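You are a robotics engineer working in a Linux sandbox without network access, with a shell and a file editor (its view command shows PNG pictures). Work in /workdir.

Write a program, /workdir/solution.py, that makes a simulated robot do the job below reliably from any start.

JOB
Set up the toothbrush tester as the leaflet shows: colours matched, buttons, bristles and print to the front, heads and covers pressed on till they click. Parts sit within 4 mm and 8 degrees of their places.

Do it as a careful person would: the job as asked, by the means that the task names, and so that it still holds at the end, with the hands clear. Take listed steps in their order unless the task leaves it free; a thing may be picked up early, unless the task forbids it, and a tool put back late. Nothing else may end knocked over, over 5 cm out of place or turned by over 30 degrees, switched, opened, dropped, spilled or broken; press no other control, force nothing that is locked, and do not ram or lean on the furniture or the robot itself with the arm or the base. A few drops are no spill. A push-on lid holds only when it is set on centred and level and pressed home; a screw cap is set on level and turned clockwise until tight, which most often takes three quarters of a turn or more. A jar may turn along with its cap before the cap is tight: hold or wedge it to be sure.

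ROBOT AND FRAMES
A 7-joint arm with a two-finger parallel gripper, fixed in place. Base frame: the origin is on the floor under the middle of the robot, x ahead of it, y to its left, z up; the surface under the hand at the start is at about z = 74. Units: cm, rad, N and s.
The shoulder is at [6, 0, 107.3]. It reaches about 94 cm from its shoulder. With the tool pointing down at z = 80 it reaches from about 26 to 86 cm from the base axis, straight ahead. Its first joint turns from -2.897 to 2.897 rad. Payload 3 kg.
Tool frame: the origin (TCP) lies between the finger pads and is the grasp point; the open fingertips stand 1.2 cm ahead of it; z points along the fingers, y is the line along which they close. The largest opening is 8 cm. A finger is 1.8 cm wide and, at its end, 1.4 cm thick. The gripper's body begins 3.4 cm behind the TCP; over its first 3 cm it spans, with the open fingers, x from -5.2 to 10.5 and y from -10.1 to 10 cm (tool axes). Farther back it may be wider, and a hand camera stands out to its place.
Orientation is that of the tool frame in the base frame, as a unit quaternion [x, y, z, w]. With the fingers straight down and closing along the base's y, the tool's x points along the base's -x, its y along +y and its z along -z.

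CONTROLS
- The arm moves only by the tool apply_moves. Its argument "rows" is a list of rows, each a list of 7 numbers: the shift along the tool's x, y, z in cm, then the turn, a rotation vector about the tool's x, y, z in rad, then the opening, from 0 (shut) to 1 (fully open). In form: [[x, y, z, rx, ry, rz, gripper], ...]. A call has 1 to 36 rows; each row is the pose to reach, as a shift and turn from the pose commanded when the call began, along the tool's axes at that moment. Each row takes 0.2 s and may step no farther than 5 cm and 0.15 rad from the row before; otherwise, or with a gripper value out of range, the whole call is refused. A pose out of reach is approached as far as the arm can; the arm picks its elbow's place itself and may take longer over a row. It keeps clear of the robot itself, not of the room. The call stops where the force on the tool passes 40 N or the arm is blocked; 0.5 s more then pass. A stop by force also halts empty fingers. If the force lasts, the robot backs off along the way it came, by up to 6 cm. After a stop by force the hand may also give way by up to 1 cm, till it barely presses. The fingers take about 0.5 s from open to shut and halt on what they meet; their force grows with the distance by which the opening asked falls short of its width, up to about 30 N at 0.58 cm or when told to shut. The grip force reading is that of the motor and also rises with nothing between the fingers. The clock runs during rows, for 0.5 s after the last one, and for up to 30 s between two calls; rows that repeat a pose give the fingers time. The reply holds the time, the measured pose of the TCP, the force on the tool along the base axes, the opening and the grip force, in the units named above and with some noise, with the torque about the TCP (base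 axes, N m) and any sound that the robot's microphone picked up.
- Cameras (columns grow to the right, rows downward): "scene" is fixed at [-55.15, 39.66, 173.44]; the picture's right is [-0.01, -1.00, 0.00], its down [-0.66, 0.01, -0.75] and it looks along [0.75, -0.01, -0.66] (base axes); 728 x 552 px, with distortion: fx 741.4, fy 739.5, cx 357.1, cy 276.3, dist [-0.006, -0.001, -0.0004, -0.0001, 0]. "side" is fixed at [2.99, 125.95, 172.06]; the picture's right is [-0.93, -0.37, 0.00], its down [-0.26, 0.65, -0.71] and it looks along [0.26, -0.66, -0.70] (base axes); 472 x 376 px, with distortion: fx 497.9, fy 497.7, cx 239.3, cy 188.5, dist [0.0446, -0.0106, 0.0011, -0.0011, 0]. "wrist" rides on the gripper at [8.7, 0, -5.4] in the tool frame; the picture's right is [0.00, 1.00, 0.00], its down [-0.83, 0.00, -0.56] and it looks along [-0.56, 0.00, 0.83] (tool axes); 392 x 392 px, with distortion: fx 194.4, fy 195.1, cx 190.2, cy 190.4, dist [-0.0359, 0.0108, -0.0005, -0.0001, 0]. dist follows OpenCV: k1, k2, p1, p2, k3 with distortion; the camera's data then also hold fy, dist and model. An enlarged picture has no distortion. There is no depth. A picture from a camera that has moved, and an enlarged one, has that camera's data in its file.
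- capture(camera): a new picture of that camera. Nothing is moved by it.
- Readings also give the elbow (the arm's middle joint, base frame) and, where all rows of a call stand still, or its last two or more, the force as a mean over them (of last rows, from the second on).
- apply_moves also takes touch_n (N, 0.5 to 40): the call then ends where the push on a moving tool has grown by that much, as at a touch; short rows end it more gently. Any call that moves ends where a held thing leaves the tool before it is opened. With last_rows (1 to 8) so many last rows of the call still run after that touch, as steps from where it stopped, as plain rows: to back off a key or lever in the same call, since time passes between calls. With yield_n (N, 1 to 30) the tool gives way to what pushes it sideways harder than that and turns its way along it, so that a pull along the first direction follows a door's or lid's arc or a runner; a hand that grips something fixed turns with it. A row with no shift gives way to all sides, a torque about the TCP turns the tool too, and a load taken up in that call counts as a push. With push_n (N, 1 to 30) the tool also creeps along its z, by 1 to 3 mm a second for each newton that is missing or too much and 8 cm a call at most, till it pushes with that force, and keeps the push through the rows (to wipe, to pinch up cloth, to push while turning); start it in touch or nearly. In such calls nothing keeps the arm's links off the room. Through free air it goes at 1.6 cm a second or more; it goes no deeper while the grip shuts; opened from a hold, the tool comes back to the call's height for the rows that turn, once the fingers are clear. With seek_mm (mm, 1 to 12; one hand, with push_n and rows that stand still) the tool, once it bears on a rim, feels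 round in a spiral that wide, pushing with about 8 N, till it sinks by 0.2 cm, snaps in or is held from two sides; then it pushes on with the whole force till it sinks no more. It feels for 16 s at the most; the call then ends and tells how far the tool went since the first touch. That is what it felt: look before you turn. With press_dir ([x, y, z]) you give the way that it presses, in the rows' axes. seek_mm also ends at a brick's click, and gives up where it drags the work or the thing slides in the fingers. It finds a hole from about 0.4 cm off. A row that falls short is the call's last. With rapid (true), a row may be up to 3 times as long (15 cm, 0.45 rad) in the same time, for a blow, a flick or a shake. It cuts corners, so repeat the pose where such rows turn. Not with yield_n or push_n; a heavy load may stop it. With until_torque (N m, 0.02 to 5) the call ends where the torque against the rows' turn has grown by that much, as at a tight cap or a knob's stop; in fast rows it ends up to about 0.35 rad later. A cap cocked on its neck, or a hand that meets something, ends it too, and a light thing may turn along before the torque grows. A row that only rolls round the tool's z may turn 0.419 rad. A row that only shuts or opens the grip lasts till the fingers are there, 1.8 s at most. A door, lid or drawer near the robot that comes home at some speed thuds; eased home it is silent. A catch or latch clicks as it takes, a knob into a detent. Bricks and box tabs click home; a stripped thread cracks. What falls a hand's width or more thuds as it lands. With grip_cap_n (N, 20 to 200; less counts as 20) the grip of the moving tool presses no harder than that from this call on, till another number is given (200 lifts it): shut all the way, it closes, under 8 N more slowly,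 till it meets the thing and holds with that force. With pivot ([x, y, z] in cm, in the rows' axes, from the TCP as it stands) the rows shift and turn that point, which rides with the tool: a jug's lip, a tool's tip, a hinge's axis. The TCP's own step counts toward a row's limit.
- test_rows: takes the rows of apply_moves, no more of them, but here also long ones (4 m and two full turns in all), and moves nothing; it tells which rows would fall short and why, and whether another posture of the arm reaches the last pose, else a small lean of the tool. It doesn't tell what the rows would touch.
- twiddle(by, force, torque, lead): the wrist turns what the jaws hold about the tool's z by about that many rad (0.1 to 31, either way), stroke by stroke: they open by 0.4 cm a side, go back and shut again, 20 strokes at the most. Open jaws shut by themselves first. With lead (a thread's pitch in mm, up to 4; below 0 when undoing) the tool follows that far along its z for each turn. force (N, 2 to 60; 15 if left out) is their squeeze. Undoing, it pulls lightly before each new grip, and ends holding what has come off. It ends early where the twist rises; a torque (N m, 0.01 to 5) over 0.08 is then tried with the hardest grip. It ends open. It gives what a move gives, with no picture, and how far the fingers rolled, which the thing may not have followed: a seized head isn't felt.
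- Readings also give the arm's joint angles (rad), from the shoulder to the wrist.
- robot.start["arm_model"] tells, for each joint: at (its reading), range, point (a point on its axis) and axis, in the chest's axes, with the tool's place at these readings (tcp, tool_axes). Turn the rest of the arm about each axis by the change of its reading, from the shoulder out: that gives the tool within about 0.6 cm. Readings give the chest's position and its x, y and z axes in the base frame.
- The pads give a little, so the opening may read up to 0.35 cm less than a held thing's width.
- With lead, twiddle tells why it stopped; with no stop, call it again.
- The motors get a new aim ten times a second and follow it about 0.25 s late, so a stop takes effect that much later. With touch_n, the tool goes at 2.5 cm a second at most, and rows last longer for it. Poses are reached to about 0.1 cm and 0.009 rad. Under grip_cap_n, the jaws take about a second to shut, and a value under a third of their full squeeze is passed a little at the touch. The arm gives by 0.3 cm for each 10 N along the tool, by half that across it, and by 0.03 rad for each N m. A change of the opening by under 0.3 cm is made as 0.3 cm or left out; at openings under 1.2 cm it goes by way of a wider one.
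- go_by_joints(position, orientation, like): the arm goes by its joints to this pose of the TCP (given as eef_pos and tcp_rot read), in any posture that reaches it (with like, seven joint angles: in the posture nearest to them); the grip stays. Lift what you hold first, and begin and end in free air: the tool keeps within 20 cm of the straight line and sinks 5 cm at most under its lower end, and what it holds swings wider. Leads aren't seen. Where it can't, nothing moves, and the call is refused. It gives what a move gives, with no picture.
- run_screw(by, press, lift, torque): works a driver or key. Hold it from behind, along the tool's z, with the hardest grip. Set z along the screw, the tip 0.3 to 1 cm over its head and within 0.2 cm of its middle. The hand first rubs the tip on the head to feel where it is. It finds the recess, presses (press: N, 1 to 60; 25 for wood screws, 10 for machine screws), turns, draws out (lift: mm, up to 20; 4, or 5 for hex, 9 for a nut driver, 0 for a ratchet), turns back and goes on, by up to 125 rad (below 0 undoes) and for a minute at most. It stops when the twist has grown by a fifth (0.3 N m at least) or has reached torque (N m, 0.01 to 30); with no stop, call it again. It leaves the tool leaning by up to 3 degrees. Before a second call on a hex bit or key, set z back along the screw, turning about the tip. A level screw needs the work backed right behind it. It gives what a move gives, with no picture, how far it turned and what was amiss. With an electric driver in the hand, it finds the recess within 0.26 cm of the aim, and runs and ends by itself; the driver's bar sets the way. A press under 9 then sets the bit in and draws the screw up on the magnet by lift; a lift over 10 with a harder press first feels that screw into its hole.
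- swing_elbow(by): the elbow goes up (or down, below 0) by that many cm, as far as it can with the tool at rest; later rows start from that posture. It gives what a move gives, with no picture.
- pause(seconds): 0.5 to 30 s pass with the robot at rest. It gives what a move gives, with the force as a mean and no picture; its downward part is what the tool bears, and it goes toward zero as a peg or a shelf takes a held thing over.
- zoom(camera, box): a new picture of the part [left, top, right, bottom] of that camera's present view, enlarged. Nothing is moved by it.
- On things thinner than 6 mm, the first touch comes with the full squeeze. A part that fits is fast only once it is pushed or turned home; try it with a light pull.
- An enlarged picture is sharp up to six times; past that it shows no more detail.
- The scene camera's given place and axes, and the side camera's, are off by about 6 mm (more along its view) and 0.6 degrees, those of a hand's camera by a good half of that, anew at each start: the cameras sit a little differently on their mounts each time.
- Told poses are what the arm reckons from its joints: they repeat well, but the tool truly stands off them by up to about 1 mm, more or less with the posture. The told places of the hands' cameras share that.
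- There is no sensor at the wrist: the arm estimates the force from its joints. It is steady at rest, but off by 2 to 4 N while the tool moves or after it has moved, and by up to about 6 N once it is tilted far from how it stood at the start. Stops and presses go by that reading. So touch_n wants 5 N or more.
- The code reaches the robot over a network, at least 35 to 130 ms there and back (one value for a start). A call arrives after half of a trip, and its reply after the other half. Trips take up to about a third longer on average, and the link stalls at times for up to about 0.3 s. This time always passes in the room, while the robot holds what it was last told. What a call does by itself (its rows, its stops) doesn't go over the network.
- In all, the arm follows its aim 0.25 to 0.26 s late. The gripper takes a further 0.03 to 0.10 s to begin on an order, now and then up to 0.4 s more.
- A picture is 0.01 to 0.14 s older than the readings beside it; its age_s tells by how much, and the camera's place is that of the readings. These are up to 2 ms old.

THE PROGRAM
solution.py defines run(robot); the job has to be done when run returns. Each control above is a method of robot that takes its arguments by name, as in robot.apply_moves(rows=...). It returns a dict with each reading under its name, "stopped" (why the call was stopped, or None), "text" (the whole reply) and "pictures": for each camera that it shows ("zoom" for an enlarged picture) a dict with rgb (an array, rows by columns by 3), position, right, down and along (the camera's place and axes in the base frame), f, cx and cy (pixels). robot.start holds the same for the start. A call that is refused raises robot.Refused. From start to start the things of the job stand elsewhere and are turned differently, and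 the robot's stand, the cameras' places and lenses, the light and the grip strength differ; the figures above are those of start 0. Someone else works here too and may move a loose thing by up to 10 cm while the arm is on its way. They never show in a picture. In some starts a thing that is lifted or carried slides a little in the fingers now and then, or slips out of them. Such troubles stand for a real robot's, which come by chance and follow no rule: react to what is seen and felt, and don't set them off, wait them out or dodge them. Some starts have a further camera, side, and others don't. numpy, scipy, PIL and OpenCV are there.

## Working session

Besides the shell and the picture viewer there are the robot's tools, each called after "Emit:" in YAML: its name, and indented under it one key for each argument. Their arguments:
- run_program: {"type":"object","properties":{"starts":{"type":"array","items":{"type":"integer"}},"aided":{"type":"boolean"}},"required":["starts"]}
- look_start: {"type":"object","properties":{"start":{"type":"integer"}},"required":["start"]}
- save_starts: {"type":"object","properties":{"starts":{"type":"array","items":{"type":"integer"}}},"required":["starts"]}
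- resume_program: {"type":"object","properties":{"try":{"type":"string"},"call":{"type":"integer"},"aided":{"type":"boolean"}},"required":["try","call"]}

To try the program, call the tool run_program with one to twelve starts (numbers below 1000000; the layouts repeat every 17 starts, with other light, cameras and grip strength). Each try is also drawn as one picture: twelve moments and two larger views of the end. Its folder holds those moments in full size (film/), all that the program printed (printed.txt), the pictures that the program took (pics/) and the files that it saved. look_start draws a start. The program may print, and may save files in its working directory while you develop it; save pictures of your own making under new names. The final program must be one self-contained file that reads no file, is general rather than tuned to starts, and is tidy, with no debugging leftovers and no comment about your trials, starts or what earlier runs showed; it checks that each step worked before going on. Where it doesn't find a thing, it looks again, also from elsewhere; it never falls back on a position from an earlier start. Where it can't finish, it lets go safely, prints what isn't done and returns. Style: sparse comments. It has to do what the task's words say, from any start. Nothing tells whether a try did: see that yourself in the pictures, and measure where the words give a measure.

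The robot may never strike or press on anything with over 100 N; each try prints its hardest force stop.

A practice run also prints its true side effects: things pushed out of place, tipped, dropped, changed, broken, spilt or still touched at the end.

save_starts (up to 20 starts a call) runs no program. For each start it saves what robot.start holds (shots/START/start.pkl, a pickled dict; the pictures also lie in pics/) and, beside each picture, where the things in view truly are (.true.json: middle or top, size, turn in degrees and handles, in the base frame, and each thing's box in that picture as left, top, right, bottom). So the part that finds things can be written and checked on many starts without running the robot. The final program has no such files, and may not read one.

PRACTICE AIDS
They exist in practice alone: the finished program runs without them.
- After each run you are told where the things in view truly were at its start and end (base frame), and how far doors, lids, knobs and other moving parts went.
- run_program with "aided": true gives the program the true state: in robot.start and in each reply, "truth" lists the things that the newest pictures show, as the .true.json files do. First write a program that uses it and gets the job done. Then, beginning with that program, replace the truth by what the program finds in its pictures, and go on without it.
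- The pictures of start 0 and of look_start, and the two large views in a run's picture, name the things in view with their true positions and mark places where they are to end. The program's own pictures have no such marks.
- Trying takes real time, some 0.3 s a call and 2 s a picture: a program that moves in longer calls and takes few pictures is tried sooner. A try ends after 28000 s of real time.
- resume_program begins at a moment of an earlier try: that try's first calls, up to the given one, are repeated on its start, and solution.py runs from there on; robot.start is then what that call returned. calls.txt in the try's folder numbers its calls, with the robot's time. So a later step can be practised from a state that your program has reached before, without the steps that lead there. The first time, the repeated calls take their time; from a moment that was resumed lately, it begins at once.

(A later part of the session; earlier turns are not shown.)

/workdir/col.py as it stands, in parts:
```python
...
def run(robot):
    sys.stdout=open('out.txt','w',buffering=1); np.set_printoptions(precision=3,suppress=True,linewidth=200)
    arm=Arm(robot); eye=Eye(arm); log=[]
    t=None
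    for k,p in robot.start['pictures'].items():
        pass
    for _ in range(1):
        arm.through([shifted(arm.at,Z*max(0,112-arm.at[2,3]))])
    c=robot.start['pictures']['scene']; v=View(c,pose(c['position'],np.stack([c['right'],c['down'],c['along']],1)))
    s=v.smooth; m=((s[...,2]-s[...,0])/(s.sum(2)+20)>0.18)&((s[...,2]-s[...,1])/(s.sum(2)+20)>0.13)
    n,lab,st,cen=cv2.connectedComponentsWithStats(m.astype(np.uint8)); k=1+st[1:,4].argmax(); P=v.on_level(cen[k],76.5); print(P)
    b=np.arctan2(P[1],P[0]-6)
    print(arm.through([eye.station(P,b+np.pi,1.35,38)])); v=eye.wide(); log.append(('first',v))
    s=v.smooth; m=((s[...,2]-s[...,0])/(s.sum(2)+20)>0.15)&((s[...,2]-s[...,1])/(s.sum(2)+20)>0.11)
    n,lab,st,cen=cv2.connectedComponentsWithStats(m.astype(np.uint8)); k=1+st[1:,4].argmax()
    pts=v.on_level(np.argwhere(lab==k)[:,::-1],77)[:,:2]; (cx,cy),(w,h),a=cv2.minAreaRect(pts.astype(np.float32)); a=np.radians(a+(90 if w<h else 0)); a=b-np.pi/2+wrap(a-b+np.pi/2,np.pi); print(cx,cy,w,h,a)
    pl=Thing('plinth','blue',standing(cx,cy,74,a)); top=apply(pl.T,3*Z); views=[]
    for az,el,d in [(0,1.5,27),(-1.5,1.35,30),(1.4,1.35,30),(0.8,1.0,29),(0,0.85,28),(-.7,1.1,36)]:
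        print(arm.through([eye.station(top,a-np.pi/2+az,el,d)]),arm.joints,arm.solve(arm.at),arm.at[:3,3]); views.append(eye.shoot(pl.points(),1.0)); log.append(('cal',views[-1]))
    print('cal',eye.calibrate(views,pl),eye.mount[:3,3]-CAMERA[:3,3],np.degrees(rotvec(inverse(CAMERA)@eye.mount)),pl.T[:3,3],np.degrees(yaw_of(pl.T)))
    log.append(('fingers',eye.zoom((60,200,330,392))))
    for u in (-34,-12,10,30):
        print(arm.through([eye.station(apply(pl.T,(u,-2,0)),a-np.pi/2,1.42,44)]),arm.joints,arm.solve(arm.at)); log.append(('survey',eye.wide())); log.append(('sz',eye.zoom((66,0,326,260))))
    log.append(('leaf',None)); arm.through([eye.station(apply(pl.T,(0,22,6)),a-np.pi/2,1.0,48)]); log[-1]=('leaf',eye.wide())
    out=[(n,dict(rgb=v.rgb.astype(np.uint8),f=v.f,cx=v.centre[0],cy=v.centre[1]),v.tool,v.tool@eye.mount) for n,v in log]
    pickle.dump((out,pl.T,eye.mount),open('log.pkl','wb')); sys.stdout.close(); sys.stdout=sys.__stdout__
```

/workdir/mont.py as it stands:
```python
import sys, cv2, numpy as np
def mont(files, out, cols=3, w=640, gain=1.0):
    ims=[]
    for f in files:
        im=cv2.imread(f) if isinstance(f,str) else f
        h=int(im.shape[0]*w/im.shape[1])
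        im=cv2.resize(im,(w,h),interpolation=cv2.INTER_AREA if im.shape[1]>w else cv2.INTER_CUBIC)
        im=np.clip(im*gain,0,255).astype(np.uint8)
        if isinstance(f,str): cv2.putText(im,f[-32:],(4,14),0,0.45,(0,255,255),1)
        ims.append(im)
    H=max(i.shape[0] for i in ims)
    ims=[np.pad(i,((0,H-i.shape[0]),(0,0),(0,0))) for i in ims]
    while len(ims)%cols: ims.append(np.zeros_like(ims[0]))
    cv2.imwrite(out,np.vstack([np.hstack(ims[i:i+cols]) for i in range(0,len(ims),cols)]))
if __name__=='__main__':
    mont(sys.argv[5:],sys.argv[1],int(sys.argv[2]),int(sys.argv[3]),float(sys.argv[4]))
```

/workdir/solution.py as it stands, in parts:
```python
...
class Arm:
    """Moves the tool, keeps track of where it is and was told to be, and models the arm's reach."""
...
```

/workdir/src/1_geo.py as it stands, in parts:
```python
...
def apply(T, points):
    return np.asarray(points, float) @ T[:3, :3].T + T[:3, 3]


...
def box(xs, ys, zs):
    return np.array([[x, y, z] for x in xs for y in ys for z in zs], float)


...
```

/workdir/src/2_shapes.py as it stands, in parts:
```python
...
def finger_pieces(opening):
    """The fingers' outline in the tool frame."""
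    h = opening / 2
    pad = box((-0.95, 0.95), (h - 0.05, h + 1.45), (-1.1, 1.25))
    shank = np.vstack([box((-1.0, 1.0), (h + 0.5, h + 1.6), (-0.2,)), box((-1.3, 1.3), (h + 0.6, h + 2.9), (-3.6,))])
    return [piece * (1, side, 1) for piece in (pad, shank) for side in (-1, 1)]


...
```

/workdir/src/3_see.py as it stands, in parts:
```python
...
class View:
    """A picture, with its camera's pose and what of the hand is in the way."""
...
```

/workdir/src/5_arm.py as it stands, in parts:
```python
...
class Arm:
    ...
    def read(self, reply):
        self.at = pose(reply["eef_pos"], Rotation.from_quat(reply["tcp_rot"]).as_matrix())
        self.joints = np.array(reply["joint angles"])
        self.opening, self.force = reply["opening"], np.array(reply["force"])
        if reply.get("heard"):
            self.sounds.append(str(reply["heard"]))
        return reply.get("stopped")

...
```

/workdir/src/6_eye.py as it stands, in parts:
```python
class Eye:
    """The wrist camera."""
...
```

```bash
cd /workdir; d=$(ls -d runs/*|tail -1); cat $d/out.txt; tail -5 $d/printed.txt
```

```text
[38.137 47.97  76.5  ]
True
40.0920524597168 46.956336975097656 11.585858345031738 24.418092727661133 -0.7954248317435424
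True [0.869 0.564 0.059 1.513 0.021 1.433 0.143] [0.915 0.563 0.002 1.512 0.049 1.436 0.127] [43.1  49.95 95.8 ]
True [ 0.977  0.183 -0.103  2.053  0.3    0.927  1.415] [0.863 0.181 0.015 2.054 0.273 0.922 1.435] [40.62 46.5  99.21]
True [ 0.918  0.232  0.094  1.965 -0.258  1.047 -1.021] [ 1.02   0.229 -0.012  1.966 -0.23   1.043 -1.04 ] [39.66 47.54 99.24]
True [ 0.805  0.038  0.051  2.327  0.133  0.682 -0.82 ] [ 0.849  0.037  0.006  2.327  0.134  0.681 -0.82 ] [40.16 40.57 97.24]
True [ 0.824 -0.059  0.147  2.58  -0.133  0.346  0.312] [ 0.971 -0.06  -0.004  2.58  -0.156  0.348  0.33 ] [33.88 40.87 95.32]
True [ 0.836 -0.014  0.22   2.171 -0.026  0.97   0.998] [ 1.058 -0.015 -0.002  2.172 -0.03   0.972  1.001] [ 32.6   46.35 104.05]
cal 0.11378753258804558 [-0.084  0.072  0.006] [ 0.299  0.117 -0.171] [39.924 47.052 73.881] -45.257344152644414
True [ 1.222  0.799  0.36   0.81  -0.068  1.785  0.726] [1.391 0.776 0.008 0.81  0.161 1.791 0.639]
True [0.853 0.314 0.312 1.559 0.012 1.552 0.389] [1.115 0.301 0.003 1.558 0.094 1.556 0.331]
True [ 0.613  0.185  0.175  1.723 -0.03   1.527  0.021] [ 0.772  0.181 -0.     1.722 -0.002  1.527 -0.001]
True [ 0.421  0.293  0.044  1.571 -0.101  1.553 -0.293] [ 0.461  0.292 -0.003  1.571 -0.089  1.554 -0.302]
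```

```bash
cd /workdir; cat > ld.py <<'E'
import glob, pickle, json
exec(''.join(open(f).read() for f in sorted(glob.glob('/workdir/src/[1-8]*.py'))))
from mont import mont
np.set_printoptions(precision=3,suppress=True,linewidth=200)
def mkview(p,tool,cam,opening=8):
    v=View(p,cam,[apply(tool,q) for q in finger_pieces(opening)+[box((-3, 2.6), (-10, 10), (-5, -3.3))]]); v.tool=tool; return v
def load(d):
    out,T,mount=pickle.load(open(d+'/log.pkl','rb'))
    return [(n,mkview(p,tool,cam)) for n,p,tool,cam in out],T,mount
def bgr(v,gain=1.4): return np.clip(v.rgb[:,:,::-1]*gain,0,255).astype(np.uint8).copy()
def truth(s):
    T={}
    for f in glob.glob(f'/workdir/shots/{s%17}/pics/*.true.json'):
        for t in json.load(open(f))['things']: T[(t['name'],tuple(t['centre']))]=t
    return list(T.values())
E
python3 - <<'E'
from ld import *
L,T,m=load('runs/009_start8'); ims=[]
for n,v in L:
    im=bgr(v); c,_=cv2.findContours(v.blind.astype(np.uint8),cv2.RETR_LIST,cv2.CHAIN_APPROX_NONE); cv2.drawContours(im,c,-1,(0,0,255),1); ims.append(im)
mont([ims[i] for i in (0,1,2,4,5,7,8,10,12,14,9,16)],'v/a.png',4,440)
E
```

```text
(no output)
```

View /workdir/v/a.png

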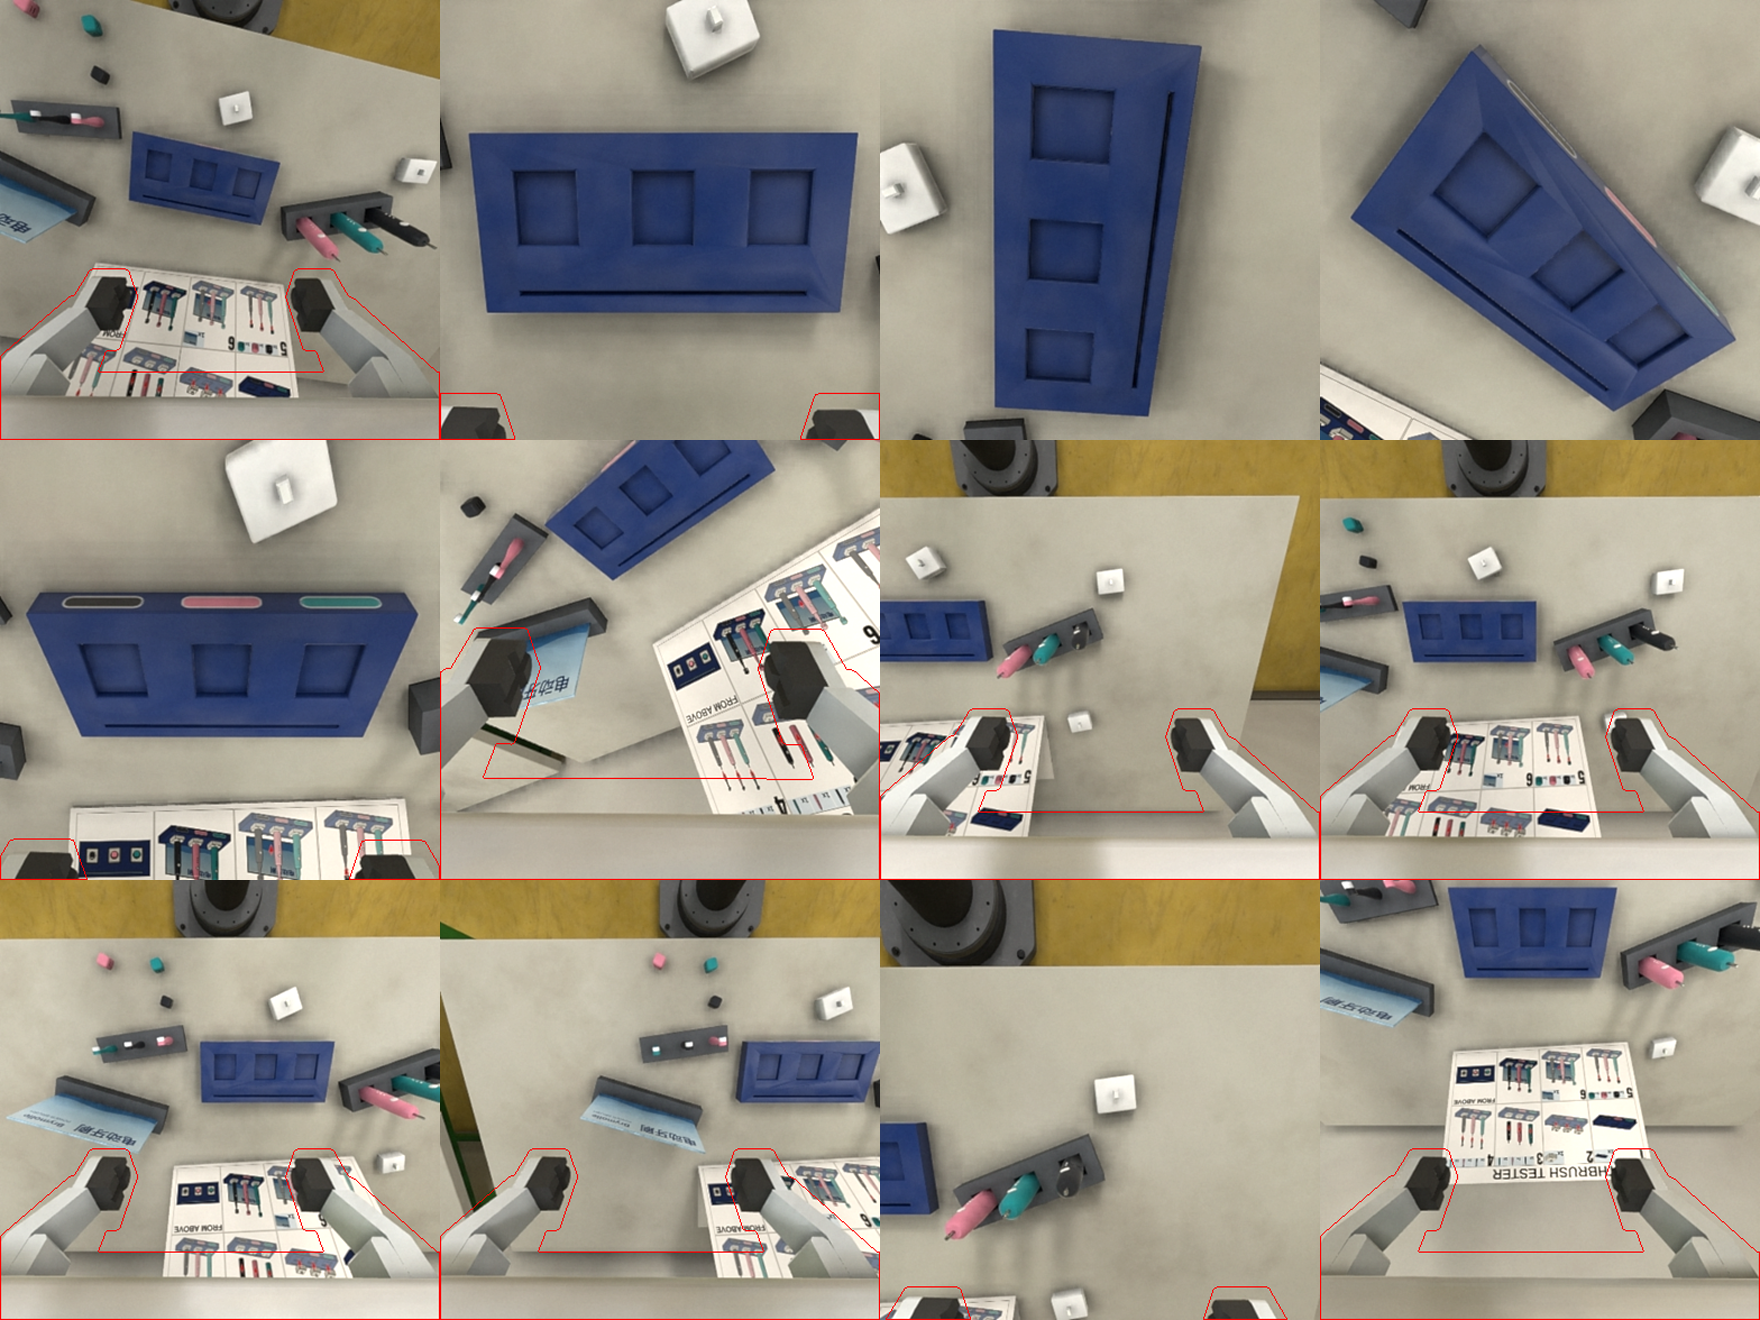

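```bash
cd /workdir; sed -i 's/box((-3, 2.6), (-10, 10), (-5, -3.3))/box((-3, 2.0), (-10, 10), (-5, -3.4))/' src/6_eye.py ld.py
python3 - <<'E'
s=open('col.py').read()
s=s.replace("arm=Arm(robot); eye=Eye(arm); log=[]","""TR={}
    z0=robot.zoom
    def zoom(**k):
        r=z0(**k)
        for t in r.get('truth',[]): TR[(t['name'],tuple(t['centre']))]=t
        return r
    robot.zoom=zoom
    arm=Arm(robot); eye=Eye(arm); log=[]""")
s=s.replace("(u,-2,0)),a-np.pi/2,1.42,44)","(u,0,0)),a-np.pi/2,1.33,42)").replace("; log.append(('sz',eye.zoom((66,0,326,260))))","")
s=s.replace("sys.stdout.close()","pickle.dump(list(TR.values()),open('truth.pkl','wb')); sys.stdout.close()")
open('col.py','w').write(s)
E
cat src/*.py col.py > solution.py
```

```text
(no output)
```

Emit:
run_program:
  starts: [1,3,6,9,11,12,13,14]
  aided: true

```text
start 1: the program ran to its end; ended at 42 s after 27 calls; force stops 0; side effects: none; picture: runs/010_start1/film.png
truly, at the start (base frame, cm): brush cradle middle [26.0, 39.2, 75.6], turned 178.0 degrees; teal toothbrush handle middle [25.7, 72.6, 82.0], turned -65.0 degrees; brush cradle middle [32.7, 31.5, 75.6], turned -11.0 degrees; pink toothbrush handle middle [28.3, 67.0, 82.0], turned -65.0 degrees; brush cradle middle [5.8, 75.8, 75.6], turned 61.0 degrees; black toothbrush handle middle [23.0, 78.2, 82.0], turned -65.0 degrees; back card middle [64.8, 40.4, 81.4], turned -42.0 degrees; teal brush head middle [55.1, 22.0, 78.7], turned -56.0 degrees; teal head cover middle [47.9, 19.5, 75.0], turned -46.0 degrees; pink brush head middle [49.0, 31.2, 78.7], turned -56.0 degrees; pink head cover middle [45.7, 14.4, 75.0], turned -27.0 degrees; black brush head middle [52.1, 26.6, 78.7], turned -56.0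 degrees; black head cover middle [41.2, 22.1, 75.0], turned -47.0 degrees; head holder middle [52.1, 26.7, 75.3], turned -56.0 degrees
truly, at the end (base frame, cm): brush cradle middle [26.0, 39.2, 75.6], turned 178.0 degrees; teal toothbrush handle middle [25.7, 72.6, 82.0], turned -65.0 degrees; brush cradle middle [32.7, 31.5, 75.6], turned -11.0 degrees; pink toothbrush handle middle [28.3, 67.0, 82.0], turned -65.0 degrees; brush cradle middle [5.8, 75.8, 75.6], turned 61.0 degrees; black toothbrush handle middle [23.0, 78.2, 82.0], turned -65.0 degrees; back card middle [64.8, 40.4, 81.4], turned -42.0 degrees; teal brush head middle [55.1, 22.0, 78.7], turned -56.0 degrees; teal head cover middle [47.9, 19.5, 75.0], turned -46.0 degrees; pink brush head middle [49.0, 31.2, 78.7], turned -56.0 degrees; pink head cover middle [45.7, 14.4, 75.0], turned -27.0 degrees; black brush head middle [52.1, 26.6, 78.7], turned -56.0 degrees; black head cover middle [41.2, 22.1, 75.0], turned -47.0 degrees; tester plinth middle [40.0, 47.0, 75.5], turned -45.0 degrees; leaflet middle [62.0, 71.1, 87.3], turned -55.0 degrees

start 3: the program ran to its end; ended at 42 s after 27 calls; force stops 0; side effects: none; picture: runs/010_start3/film.png
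truly, at the start (base frame, cm): brush cradle middle [21.1, 67.0, 75.6], turned -18.0 degrees; teal toothbrush handle middle [10.1, 61.7, 82.0], turned -31.0 degrees; brush cradle middle [12.5, 36.1, 75.6], turned 62.0 degrees; pink toothbrush handle middle [15.4, 58.6, 82.0], turned -31.0 degrees; brush cradle middle [41.9, 49.3, 75.6], turned 150.0 degrees; black toothbrush handle middle [4.8, 64.9, 82.0], turned -31.0 degrees; back card middle [58.1, 28.9, 81.4], turned -18.0 degrees; teal brush head middle [54.8, 13.8, 78.7], turned -46.0 degrees; teal head cover middle [40.8, 10.8, 75.0], turned 145.0 degrees; pink brush head middle [47.1, 21.8, 78.7], turned -46.0 degrees; pink head cover middle [44.5, 4.1, 75.0], turned -24.0 degrees; black brush head middle [50.9, 17.8, 78.7], turned -46.0 degrees; black head cover middle [40.0, 17.6, 75.0], turned -65.0 degrees; head holder middle [51.0, 17.9, 75.3], turned -46.0 degrees; poster holder middle [58.1, 28.9, 75.3], turned -18.0 degrees; tester plinth middle [32.9, 40.0, 75.5], turned -45.0 degrees
truly, at the end (base frame, cm): brush cradle middle [21.1, 67.0, 75.6], turned -18.0 degrees; teal toothbrush handle middle [10.1, 61.7, 82.0], turned -31.0 degrees; brush cradle middle [12.5, 36.1, 75.6], turned 62.0 degrees; pink toothbrush handle middle [15.4, 58.6, 82.0], turned -31.0 degrees; brush cradle middle [41.9, 49.3, 75.6], turned 150.0 degrees; black toothbrush handle middle [4.8, 64.9, 82.0], turned -31.0 degrees; back card middle [58.1, 28.9, 81.4], turned -18.0 degrees; teal brush head middle [54.8, 13.8, 78.7], turned -46.0 degrees; teal head cover middle [40.8, 10.8, 75.0], turned 145.0 degrees; pink brush head middle [47.1, 21.8, 78.7], turned -46.0 degrees; pink head cover middle [44.5, 4.1,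 75.0], turned -24.0 degrees; black brush head middle [50.9, 17.8, 78.7], turned -46.0 degrees; black head cover middle [40.0, 17.6, 75.0], turned -65.0 degrees; tester plinth middle [32.9, 40.0, 75.5], turned -45.0 degrees; leaflet middle [46.4, 67.4, 87.3], turned -46.0 degrees

start 6: the program ran to its end; ended at 42 s after 27 calls; force stops 0; side effects: none; picture: runs/010_start6/film.png
truly, at the start (base frame, cm): brush cradle middle [7.4, 61.0, 75.6], turned -22.0 degrees; teal toothbrush handle middle [23.4, 74.4, 82.0], turned -49.0 degrees; brush cradle middle [17.9, 44.2, 75.6], turned 169.0 degrees; pink toothbrush handle middle [27.5, 69.8, 82.0], turned -49.0 degrees; brush cradle middle [34.6, 30.2, 75.6], turned 159.0 degrees; black toothbrush handle middle [19.3, 79.1, 82.0], turned -49.0 degrees; back card middle [67.2, 30.1, 81.4], turned -39.0 degrees; teal brush head middle [62.2, 21.7, 78.7], turned -19.0 degrees; teal head cover middle [46.3, 31.1, 75.0], turned -75.0 degrees; pink brush head middle [51.8, 25.2, 78.7], turned -19.0 degrees; pink head cover middle [49.4, 17.3, 75.0], turned -140.0 degrees; black brush head middle [57.0, 23.4, 78.7], turned -19.0 degrees; black head cover middle [35.8, 23.4, 75.0], turned -20.0 degrees; handle holder middle [23.4, 74.4, 75.7], turned -49.0 degrees
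truly, at the end (base frame, cm): brush cradle middle [7.4, 61.0, 75.6], turned -22.0 degrees; teal toothbrush handle middle [23.4, 74.4, 82.0], turned -49.0 degrees; brush cradle middle [17.9, 44.2, 75.6], turned 169.0 degrees; pink toothbrush handle middle [27.5, 69.8, 82.0], turned -49.0 degrees; brush cradle middle [34.6, 30.2, 75.6], turned 159.0 degrees; black toothbrush handle middle [19.3, 79.1, 82.0], turned -49.0 degrees; back card middle [67.2, 30.1, 81.4], turned -39.0 degrees; teal brush head middle [62.2, 21.7, 78.7], turned -19.0 degrees; teal head cover middle [46.3, 31.1, 75.0], turned -75.0 degrees; pink brush head middle [51.8, 25.2, 78.7], turned -19.0 degrees; pink head cover middle [49.4, 17.3, 75.0], turned -140.0 degrees; black brush head middle [57.0, 23.4, 78.7], turned -19.0 degrees; black head cover middle [35.8, 23.4, 75.0], turned -20.0 degrees; tester plinth middle [39.9, 47.0, 75.5], turned -45.0 degrees; leaflet middle [55.6, 75.5, 87.3], turned -37.0 degrees

start 9: the program ran to its end; ended at 42 s after 27 calls; force stops 0; side effects: none; picture: runs/010_start9/film.png
truly, at the start (base frame, cm): brush cradle middle [58.2, 2.1, 75.6], turned -127.0 degrees; teal toothbrush handle middle [52.7, -15.4, 82.0], turned -119.0 degrees; brush cradle middle [36.6, -14.7, 75.6], turned 108.0 degrees; pink toothbrush handle middle [49.7, -20.9, 82.0], turned -119.0 degrees; brush cradle middle [64.8, -29.3, 75.6], turned 52.0 degrees; black toothbrush handle middle [55.7, -10.0, 82.0], turned -119.0 degrees; back card middle [31.5, -63.3, 81.4], turned -137.0 degrees; teal brush head middle [15.5, -61.4, 78.7], turned -126.0 degrees; teal head cover middle [18.0, -36.9, 75.0], turned -104.0 degrees; pink brush head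 middle [22.0, -52.5, 78.7], turned -126.0 degrees; pink head cover middle [15.4, -47.5, 75.0], turned 25.0 degrees; black brush head middle [18.8, -57.0, 78.7], turned -126.0 degrees; black head cover middle [18.6, -28.4, 75.0], turned -13.0 degrees; head holder middle [18.8, -57.1, 75.3], turned -126.0 degrees; tester plinth middle [36.4, -36.4, 75.5], turned -135.0 degrees; poster holder middle [31.5, -63.3, 75.3], turned -137.0 degrees
truly, at the end (base frame, cm): brush cradle middle [58.2, 2.1, 75.6], turned -127.0 degrees; teal toothbrush handle middle [52.7, -15.4, 82.0], turned -119.0 degrees; brush cradle middle [36.6, -14.7, 75.6], turned 108.0 degrees; pink toothbrush handle middle [49.7, -20.9, 82.0], turned -119.0 degrees; brush cradle middle [64.8, -29.3, 75.6], turned 52.0 degrees; black toothbrush handle middle [55.7, -10.0, 82.0], turned -119.0 degrees; back card middle [31.5, -63.3, 81.4], turned -137.0 degrees; teal brush head middle [15.5, -61.4, 78.7], turned -126.0 degrees; teal head cover middle [18.0, -36.9, 75.0], turned -104.0 degrees; pink brush head middle [22.0, -52.5, 78.7], turned -126.0 degrees; pink head cover middle [15.4, -47.5, 75.0], turned 25.0 degrees; black brush head middle [18.8, -57.0, 78.7], turned -126.0 degrees; black head cover middle [18.6, -28.4, 75.0], turned -13.0 degrees; tester plinth middle [36.4, -36.4, 75.5], turned -135.0 degrees; leaflet middle [65.4, -55.5, 87.3], turned -142.0 degrees

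start 11: the program ran to its end; ended at 42 s after 27 calls; force stops 0; side effects: none; picture: runs/010_start11/film.png
truly, at the start (base frame, cm): brush cradle middle [4.9, 63.4, 75.6], turned -144.0 degrees; teal toothbrush handle middle [28.7, 66.2, 82.0], turned -15.0 degrees; brush cradle middle [35.9, 25.1, 75.6], turned 38.0 degrees; pink toothbrush handle middle [34.7, 64.6, 82.0], turned -15.0 degrees; brush cradle middle [16.1, 58.5, 75.6], turned 137.0 degrees; black toothbrush handle middle [22.7, 67.7, 82.0], turned -15.0 degrees; back card middle [70.7, 28.4, 81.4], turned -41.0 degrees; teal brush head middle [64.4, 14.6, 78.7], turned -53.0 degrees; teal head cover middle [51.3, 12.9, 75.0], turned -109.0 degrees; pink brush head middle [57.8, 23.4, 78.7], turned -53.0 degrees; pink head cover middle [54.9, 6.8, 75.0], turned -59.0 degrees; black brush head middle [61.1, 19.0, 78.7], turned -53.0 degrees; black head cover middle [50.8, 26.8, 75.0], turned -77.0 degrees; tester plinth middle [40.0, 40.0, 75.5], turned -45.0 degrees
truly, at the end (base frame, cm): brush cradle middle [4.9, 63.4, 75.6], turned -144.0 degrees; teal toothbrush handle middle [28.7, 66.2, 82.0], turned -15.0 degrees; brush cradle middle [35.9, 25.1, 75.6], turned 38.0 degrees; pink toothbrush handle middle [34.7, 64.6, 82.0], turned -15.0 degrees; brush cradle middle [16.1, 58.5, 75.6], turned 137.0 degrees; black toothbrush handle middle [22.7, 67.7, 82.0], turned -15.0 degrees; back card middle [70.7, 28.4, 81.4], turned -41.0 degrees; teal brush head middle [64.4, 14.6, 78.7], turned -53.0 degrees; teal head cover middle [51.3, 12.9, 75.0], turned -109.0 degrees; pink brush head middle [57.8, 23.4, 78.7], turned -53.0 degrees; pink head cover middle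 [54.9, 6.8, 75.0], turned -59.0 degrees; black brush head middle [61.1, 19.0, 78.7], turned -53.0 degrees; black head cover middle [50.8, 26.8, 75.0], turned -77.0 degrees; tester plinth middle [40.0, 40.0, 75.5], turned -45.0 degrees; leaflet middle [63.5, 64.2, 87.3], turned -33.0 degrees

start 12: the program ran to its end; ended at 42 s after 27 calls; force stops 0; side effects: none; picture: runs/010_start12/film.png
truly, at the start (base frame, cm): brush cradle middle [8.6, 60.2, 75.6], turned -11.0 degrees; teal toothbrush handle middle [24.9, 52.3, 82.0], turned -34.0 degrees; brush cradle middle [22.6, 41.5, 75.6], turned -147.0 degrees; pink toothbrush handle middle [30.0, 48.9, 82.0], turned -34.0 degrees; brush cradle middle [33.7, 22.7, 75.6], turned 13.0 degrees; black toothbrush handle middle [19.7, 55.8, 82.0], turned -34.0 degrees; back card middle [72.0, 18.5, 81.4], turned -33.0 degrees; teal brush head middle [64.4, 7.9, 78.7], turned -56.0 degrees; teal head cover middle [53.4, 5.5, 75.0], turned -33.0 degrees; pink brush head middle [58.3, 17.0, 78.7], turned -56.0 degrees; pink head cover middle [45.2, 10.1, 75.0], turned -9.0 degrees; black brush head middle [61.4, 12.4, 78.7], turned -56.0 degrees; black head cover middle [52.4, 22.3, 75.0], turned -22.0 degrees; handle holder middle [24.9, 52.3, 75.7], turned -34.0 degrees; tester plinth middle [43.5, 36.4, 75.5], turned -45.0 degrees
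truly, at the end (base frame, cm): brush cradle middle [8.6, 60.2, 75.6], turned -11.0 degrees; teal toothbrush handle middle [24.9, 52.3, 82.0], turned -34.0 degrees; brush cradle middle [22.6, 41.5, 75.6], turned -147.0 degrees; pink toothbrush handle middle [30.0, 48.9, 82.0], turned -34.0 degrees; brush cradle middle [33.7, 22.7, 75.6], turned 13.0 degrees; black toothbrush handle middle [19.7, 55.8, 82.0], turned -34.0 degrees; back card middle [72.0, 18.5, 81.4], turned -33.0 degrees; teal brush head middle [64.4, 7.9, 78.7], turned -56.0 degrees; teal head cover middle [53.4, 5.5, 75.0], turned -33.0 degrees; pink brush head middle [58.3, 17.0, 78.7], turned -56.0 degrees; pink head cover middle [45.2, 10.1, 75.0], turned -9.0 degrees; black brush head middle [61.4, 12.4, 78.7], turned -56.0 degrees; black head cover middle [52.4, 22.3, 75.0], turned -22.0 degrees; tester plinth middle [43.5, 36.4, 75.5], turned -45.0 degrees; leaflet middle [57.6, 63.1, 87.3], turned -63.0 degrees

start 13: the program ran to its end; ended at 42 s after 27 calls; force stops 0; side effects: none; picture: runs/010_start13/film.png
truly, at the start (base frame, cm): brush cradle middle [18.6, 55.3, 75.6], turned -180.0 degrees; teal toothbrush handle middle [41.3, 63.8, 82.0], turned -45.0 degrees; brush cradle middle [18.3, 65.6, 75.6], turned -47.0 degrees; pink toothbrush handle middle [45.7, 59.4, 82.0], turned -45.0 degrees; brush cradle middle [56.9, 53.8, 75.6], turned -109.0 degrees; black toothbrush handle middle [36.9, 68.2, 82.0], turned -45.0 degrees; back card middle [81.7, 27.2, 81.4], turned -73.0 degrees; teal brush head middle [72.4, 16.7, 78.7], turned -49.0 degrees; teal head cover middle [54.0, 12.2, 75.0], turned -79.0 degrees; pink brush head middle [65.1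, 25.0, 78.7], turned -49.0 degrees; pink head cover middle [64.2, 2.7, 75.0], turned -16.0 degrees; black brush head middle [68.7, 20.9, 78.7], turned -49.0 degrees; black head cover middle [56.2, 24.3, 75.0], turned -25.0 degrees; tester plinth middle [54.1, 40.0, 75.5], turned -45.0 degrees; head holder middle [68.8, 20.9, 75.3], turned -49.0 degrees; poster holder middle [81.7, 27.2, 75.3], turned -73.0 degrees
truly, at the end (base frame, cm): brush cradle middle [18.6, 55.3, 75.6], turned -180.0 degrees; teal toothbrush handle middle [41.3, 63.8, 82.0], turned -45.0 degrees; brush cradle middle [18.3, 65.6, 75.6], turned -47.0 degrees; pink toothbrush handle middle [45.7, 59.4, 82.0], turned -45.0 degrees; brush cradle middle [56.9, 53.8, 75.6], turned -109.0 degrees; black toothbrush handle middle [36.9, 68.2, 82.0], turned -45.0 degrees; back card middle [81.7, 27.2, 81.4], turned -73.0 degrees; teal brush head middle [72.4, 16.7, 78.7], turned -49.0 degrees; teal head cover middle [54.0, 12.2, 75.0], turned -79.0 degrees; pink brush head middle [65.1, 25.0, 78.7], turned -49.0 degrees; pink head cover middle [64.2, 2.7, 75.0], turned -16.0 degrees; black brush head middle [68.7, 20.9, 78.7], turned -49.0 degrees; black head cover middle [56.2, 24.3, 75.0], turned -25.0 degrees; tester plinth middle [54.1, 40.0, 75.5], turned -45.0 degrees; leaflet middle [76.6, 64.6, 87.3], turned -41.0 degrees

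start 14: the program ran to its end; ended at 42 s after 27 calls; force stops 0; side effects: none; picture: runs/010_start14/film.png
truly, at the start (base frame, cm): brush cradle middle [38.2, -11.8, 75.6], turned -19.0 degrees; teal toothbrush handle middle [48.2, -26.5, 82.0], turned -171.0 degrees; brush cradle middle [40.2, -50.4, 75.6], turned -151.0 degrees; pink toothbrush handle middle [42.1, -27.4, 82.0], turned -171.0 degrees; brush cradle middle [48.3, -45.6, 75.6], turned -121.0 degrees; black toothbrush handle middle [54.3, -25.5, 82.0], turned -171.0 degrees; back card middle [16.1, -66.5, 81.4], turned -126.0 degrees; teal brush head middle [1.8, -60.2, 78.7], turned -150.0 degrees; teal head cover middle [-0.2, -51.4, 75.0], turned -169.0 degrees; pink brush head middle [11.3, -54.8, 78.7], turned -150.0 degrees; pink head cover middle [-1.3, -67.2, 75.0], turned -145.0 degrees; black brush head middle [6.6, -57.5, 78.7], turned -150.0 degrees; black head cover middle [10.3, -37.7, 75.0], turned -126.0 degrees; tester plinth middle [29.4, -43.5, 75.5], turned -135.0 degrees; handle holder middle [48.2, -26.5, 75.7], turned -171.0 degrees
truly, at the end (base frame, cm): brush cradle middle [38.2, -11.8, 75.6], turned -19.0 degrees; teal toothbrush handle middle [48.2, -26.5, 82.0], turned -171.0 degrees; brush cradle middle [40.2, -50.4, 75.6], turned -151.0 degrees; pink toothbrush handle middle [42.1, -27.4, 82.0], turned -171.0 degrees; brush cradle middle [48.3, -45.6, 75.6], turned -121.0 degrees; black toothbrush handle middle [54.3, -25.5, 82.0], turned -171.0 degrees; back card middle [16.1, -66.5, 81.4], turned -126.0 degrees; teal brush head middle [1.8, -60.2, 78.7], turned -150.0 degrees; teal head cover middle [-0.2, -51.4, 75.0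], turned -169.0 degrees; pink brush head middle [11.3, -54.8, 78.7], turned -150.0 degrees; pink head cover middle [-1.3, -67.2, 75.0], turned -145.0 degrees; black brush head middle [6.6, -57.5, 78.7], turned -150.0 degrees; black head cover middle [10.3, -37.7, 75.0], turned -126.0 degrees; tester plinth middle [29.4, -43.5, 75.5], turned -135.0 degrees; leaflet middle [46.0, -74.5, 87.3], turned -125.0 degrees
```

```bash
cd /workdir; grep -E "^cal|False" runs/01[0-9]*/out.txt
```

```text
runs/010_start1/out.txt:cal 0.09087913338605955 [-0.218  0.328  0.291] [-0.086 -0.214  0.028] [39.911 47.038 73.899] -45.11770580193429
runs/010_start11/out.txt:cal 0.10105688000604635 [ 0.074 -0.04  -0.069] [-0.179  0.044  0.159] [39.969 39.981 73.942] -44.915274270866504
runs/010_start12/out.txt:cal 0.11497265229002022 [0.1   0.121 0.156] [-0.035  0.024 -0.173] [43.452 36.357 73.885] -45.05605740491299
runs/010_start13/out.txt:cal 0.1256838290849796 [-0.323 -0.181  0.776] [-0.215  0.497  0.155] [54.05  39.916 73.786] -45.09610470886908
runs/010_start14/out.txt:cal 0.0878793674563138 [ 0.312 -0.128 -0.599] [0.329 0.159 0.357] [ 29.352 -43.52   73.947] -135.29906533435488
runs/010_start3/out.txt:cal 0.1084028362552096 [ 0.343 -0.19   0.194] [-0.174  0.195  0.128] [32.853 39.923 73.848] -45.01118430870945
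runs/010_start6/out.txt:cal 0.08142779867061675 [ 0.399  0.002 -0.061] [0.093 0.014 0.186] [39.971 47.032 73.871] -45.20709502211666
runs/010_start9/out.txt:cal 0.11331790057955357 [ 0.241  0.049 -0.223] [ 0.334  0.333 -0.032] [ 36.438 -36.343  73.903] -134.99721732358054
```

```bash
cd /workdir; ls; wc -l src/*
```

```text
cal0.py
cal1.py
cal2.py
col.py
exp.py
expc.py
ld.py
lib0.py
m0.npy
meas.py
meas2.py
mont.py
pics
runs
shots
showlog.py
solution.py
src
start0
v
  111 src/1_geo.py
   82 src/2_shapes.py
  151 src/3_see.py
  115 src/5_arm.py
   63 src/6_eye.py
  522 total
```

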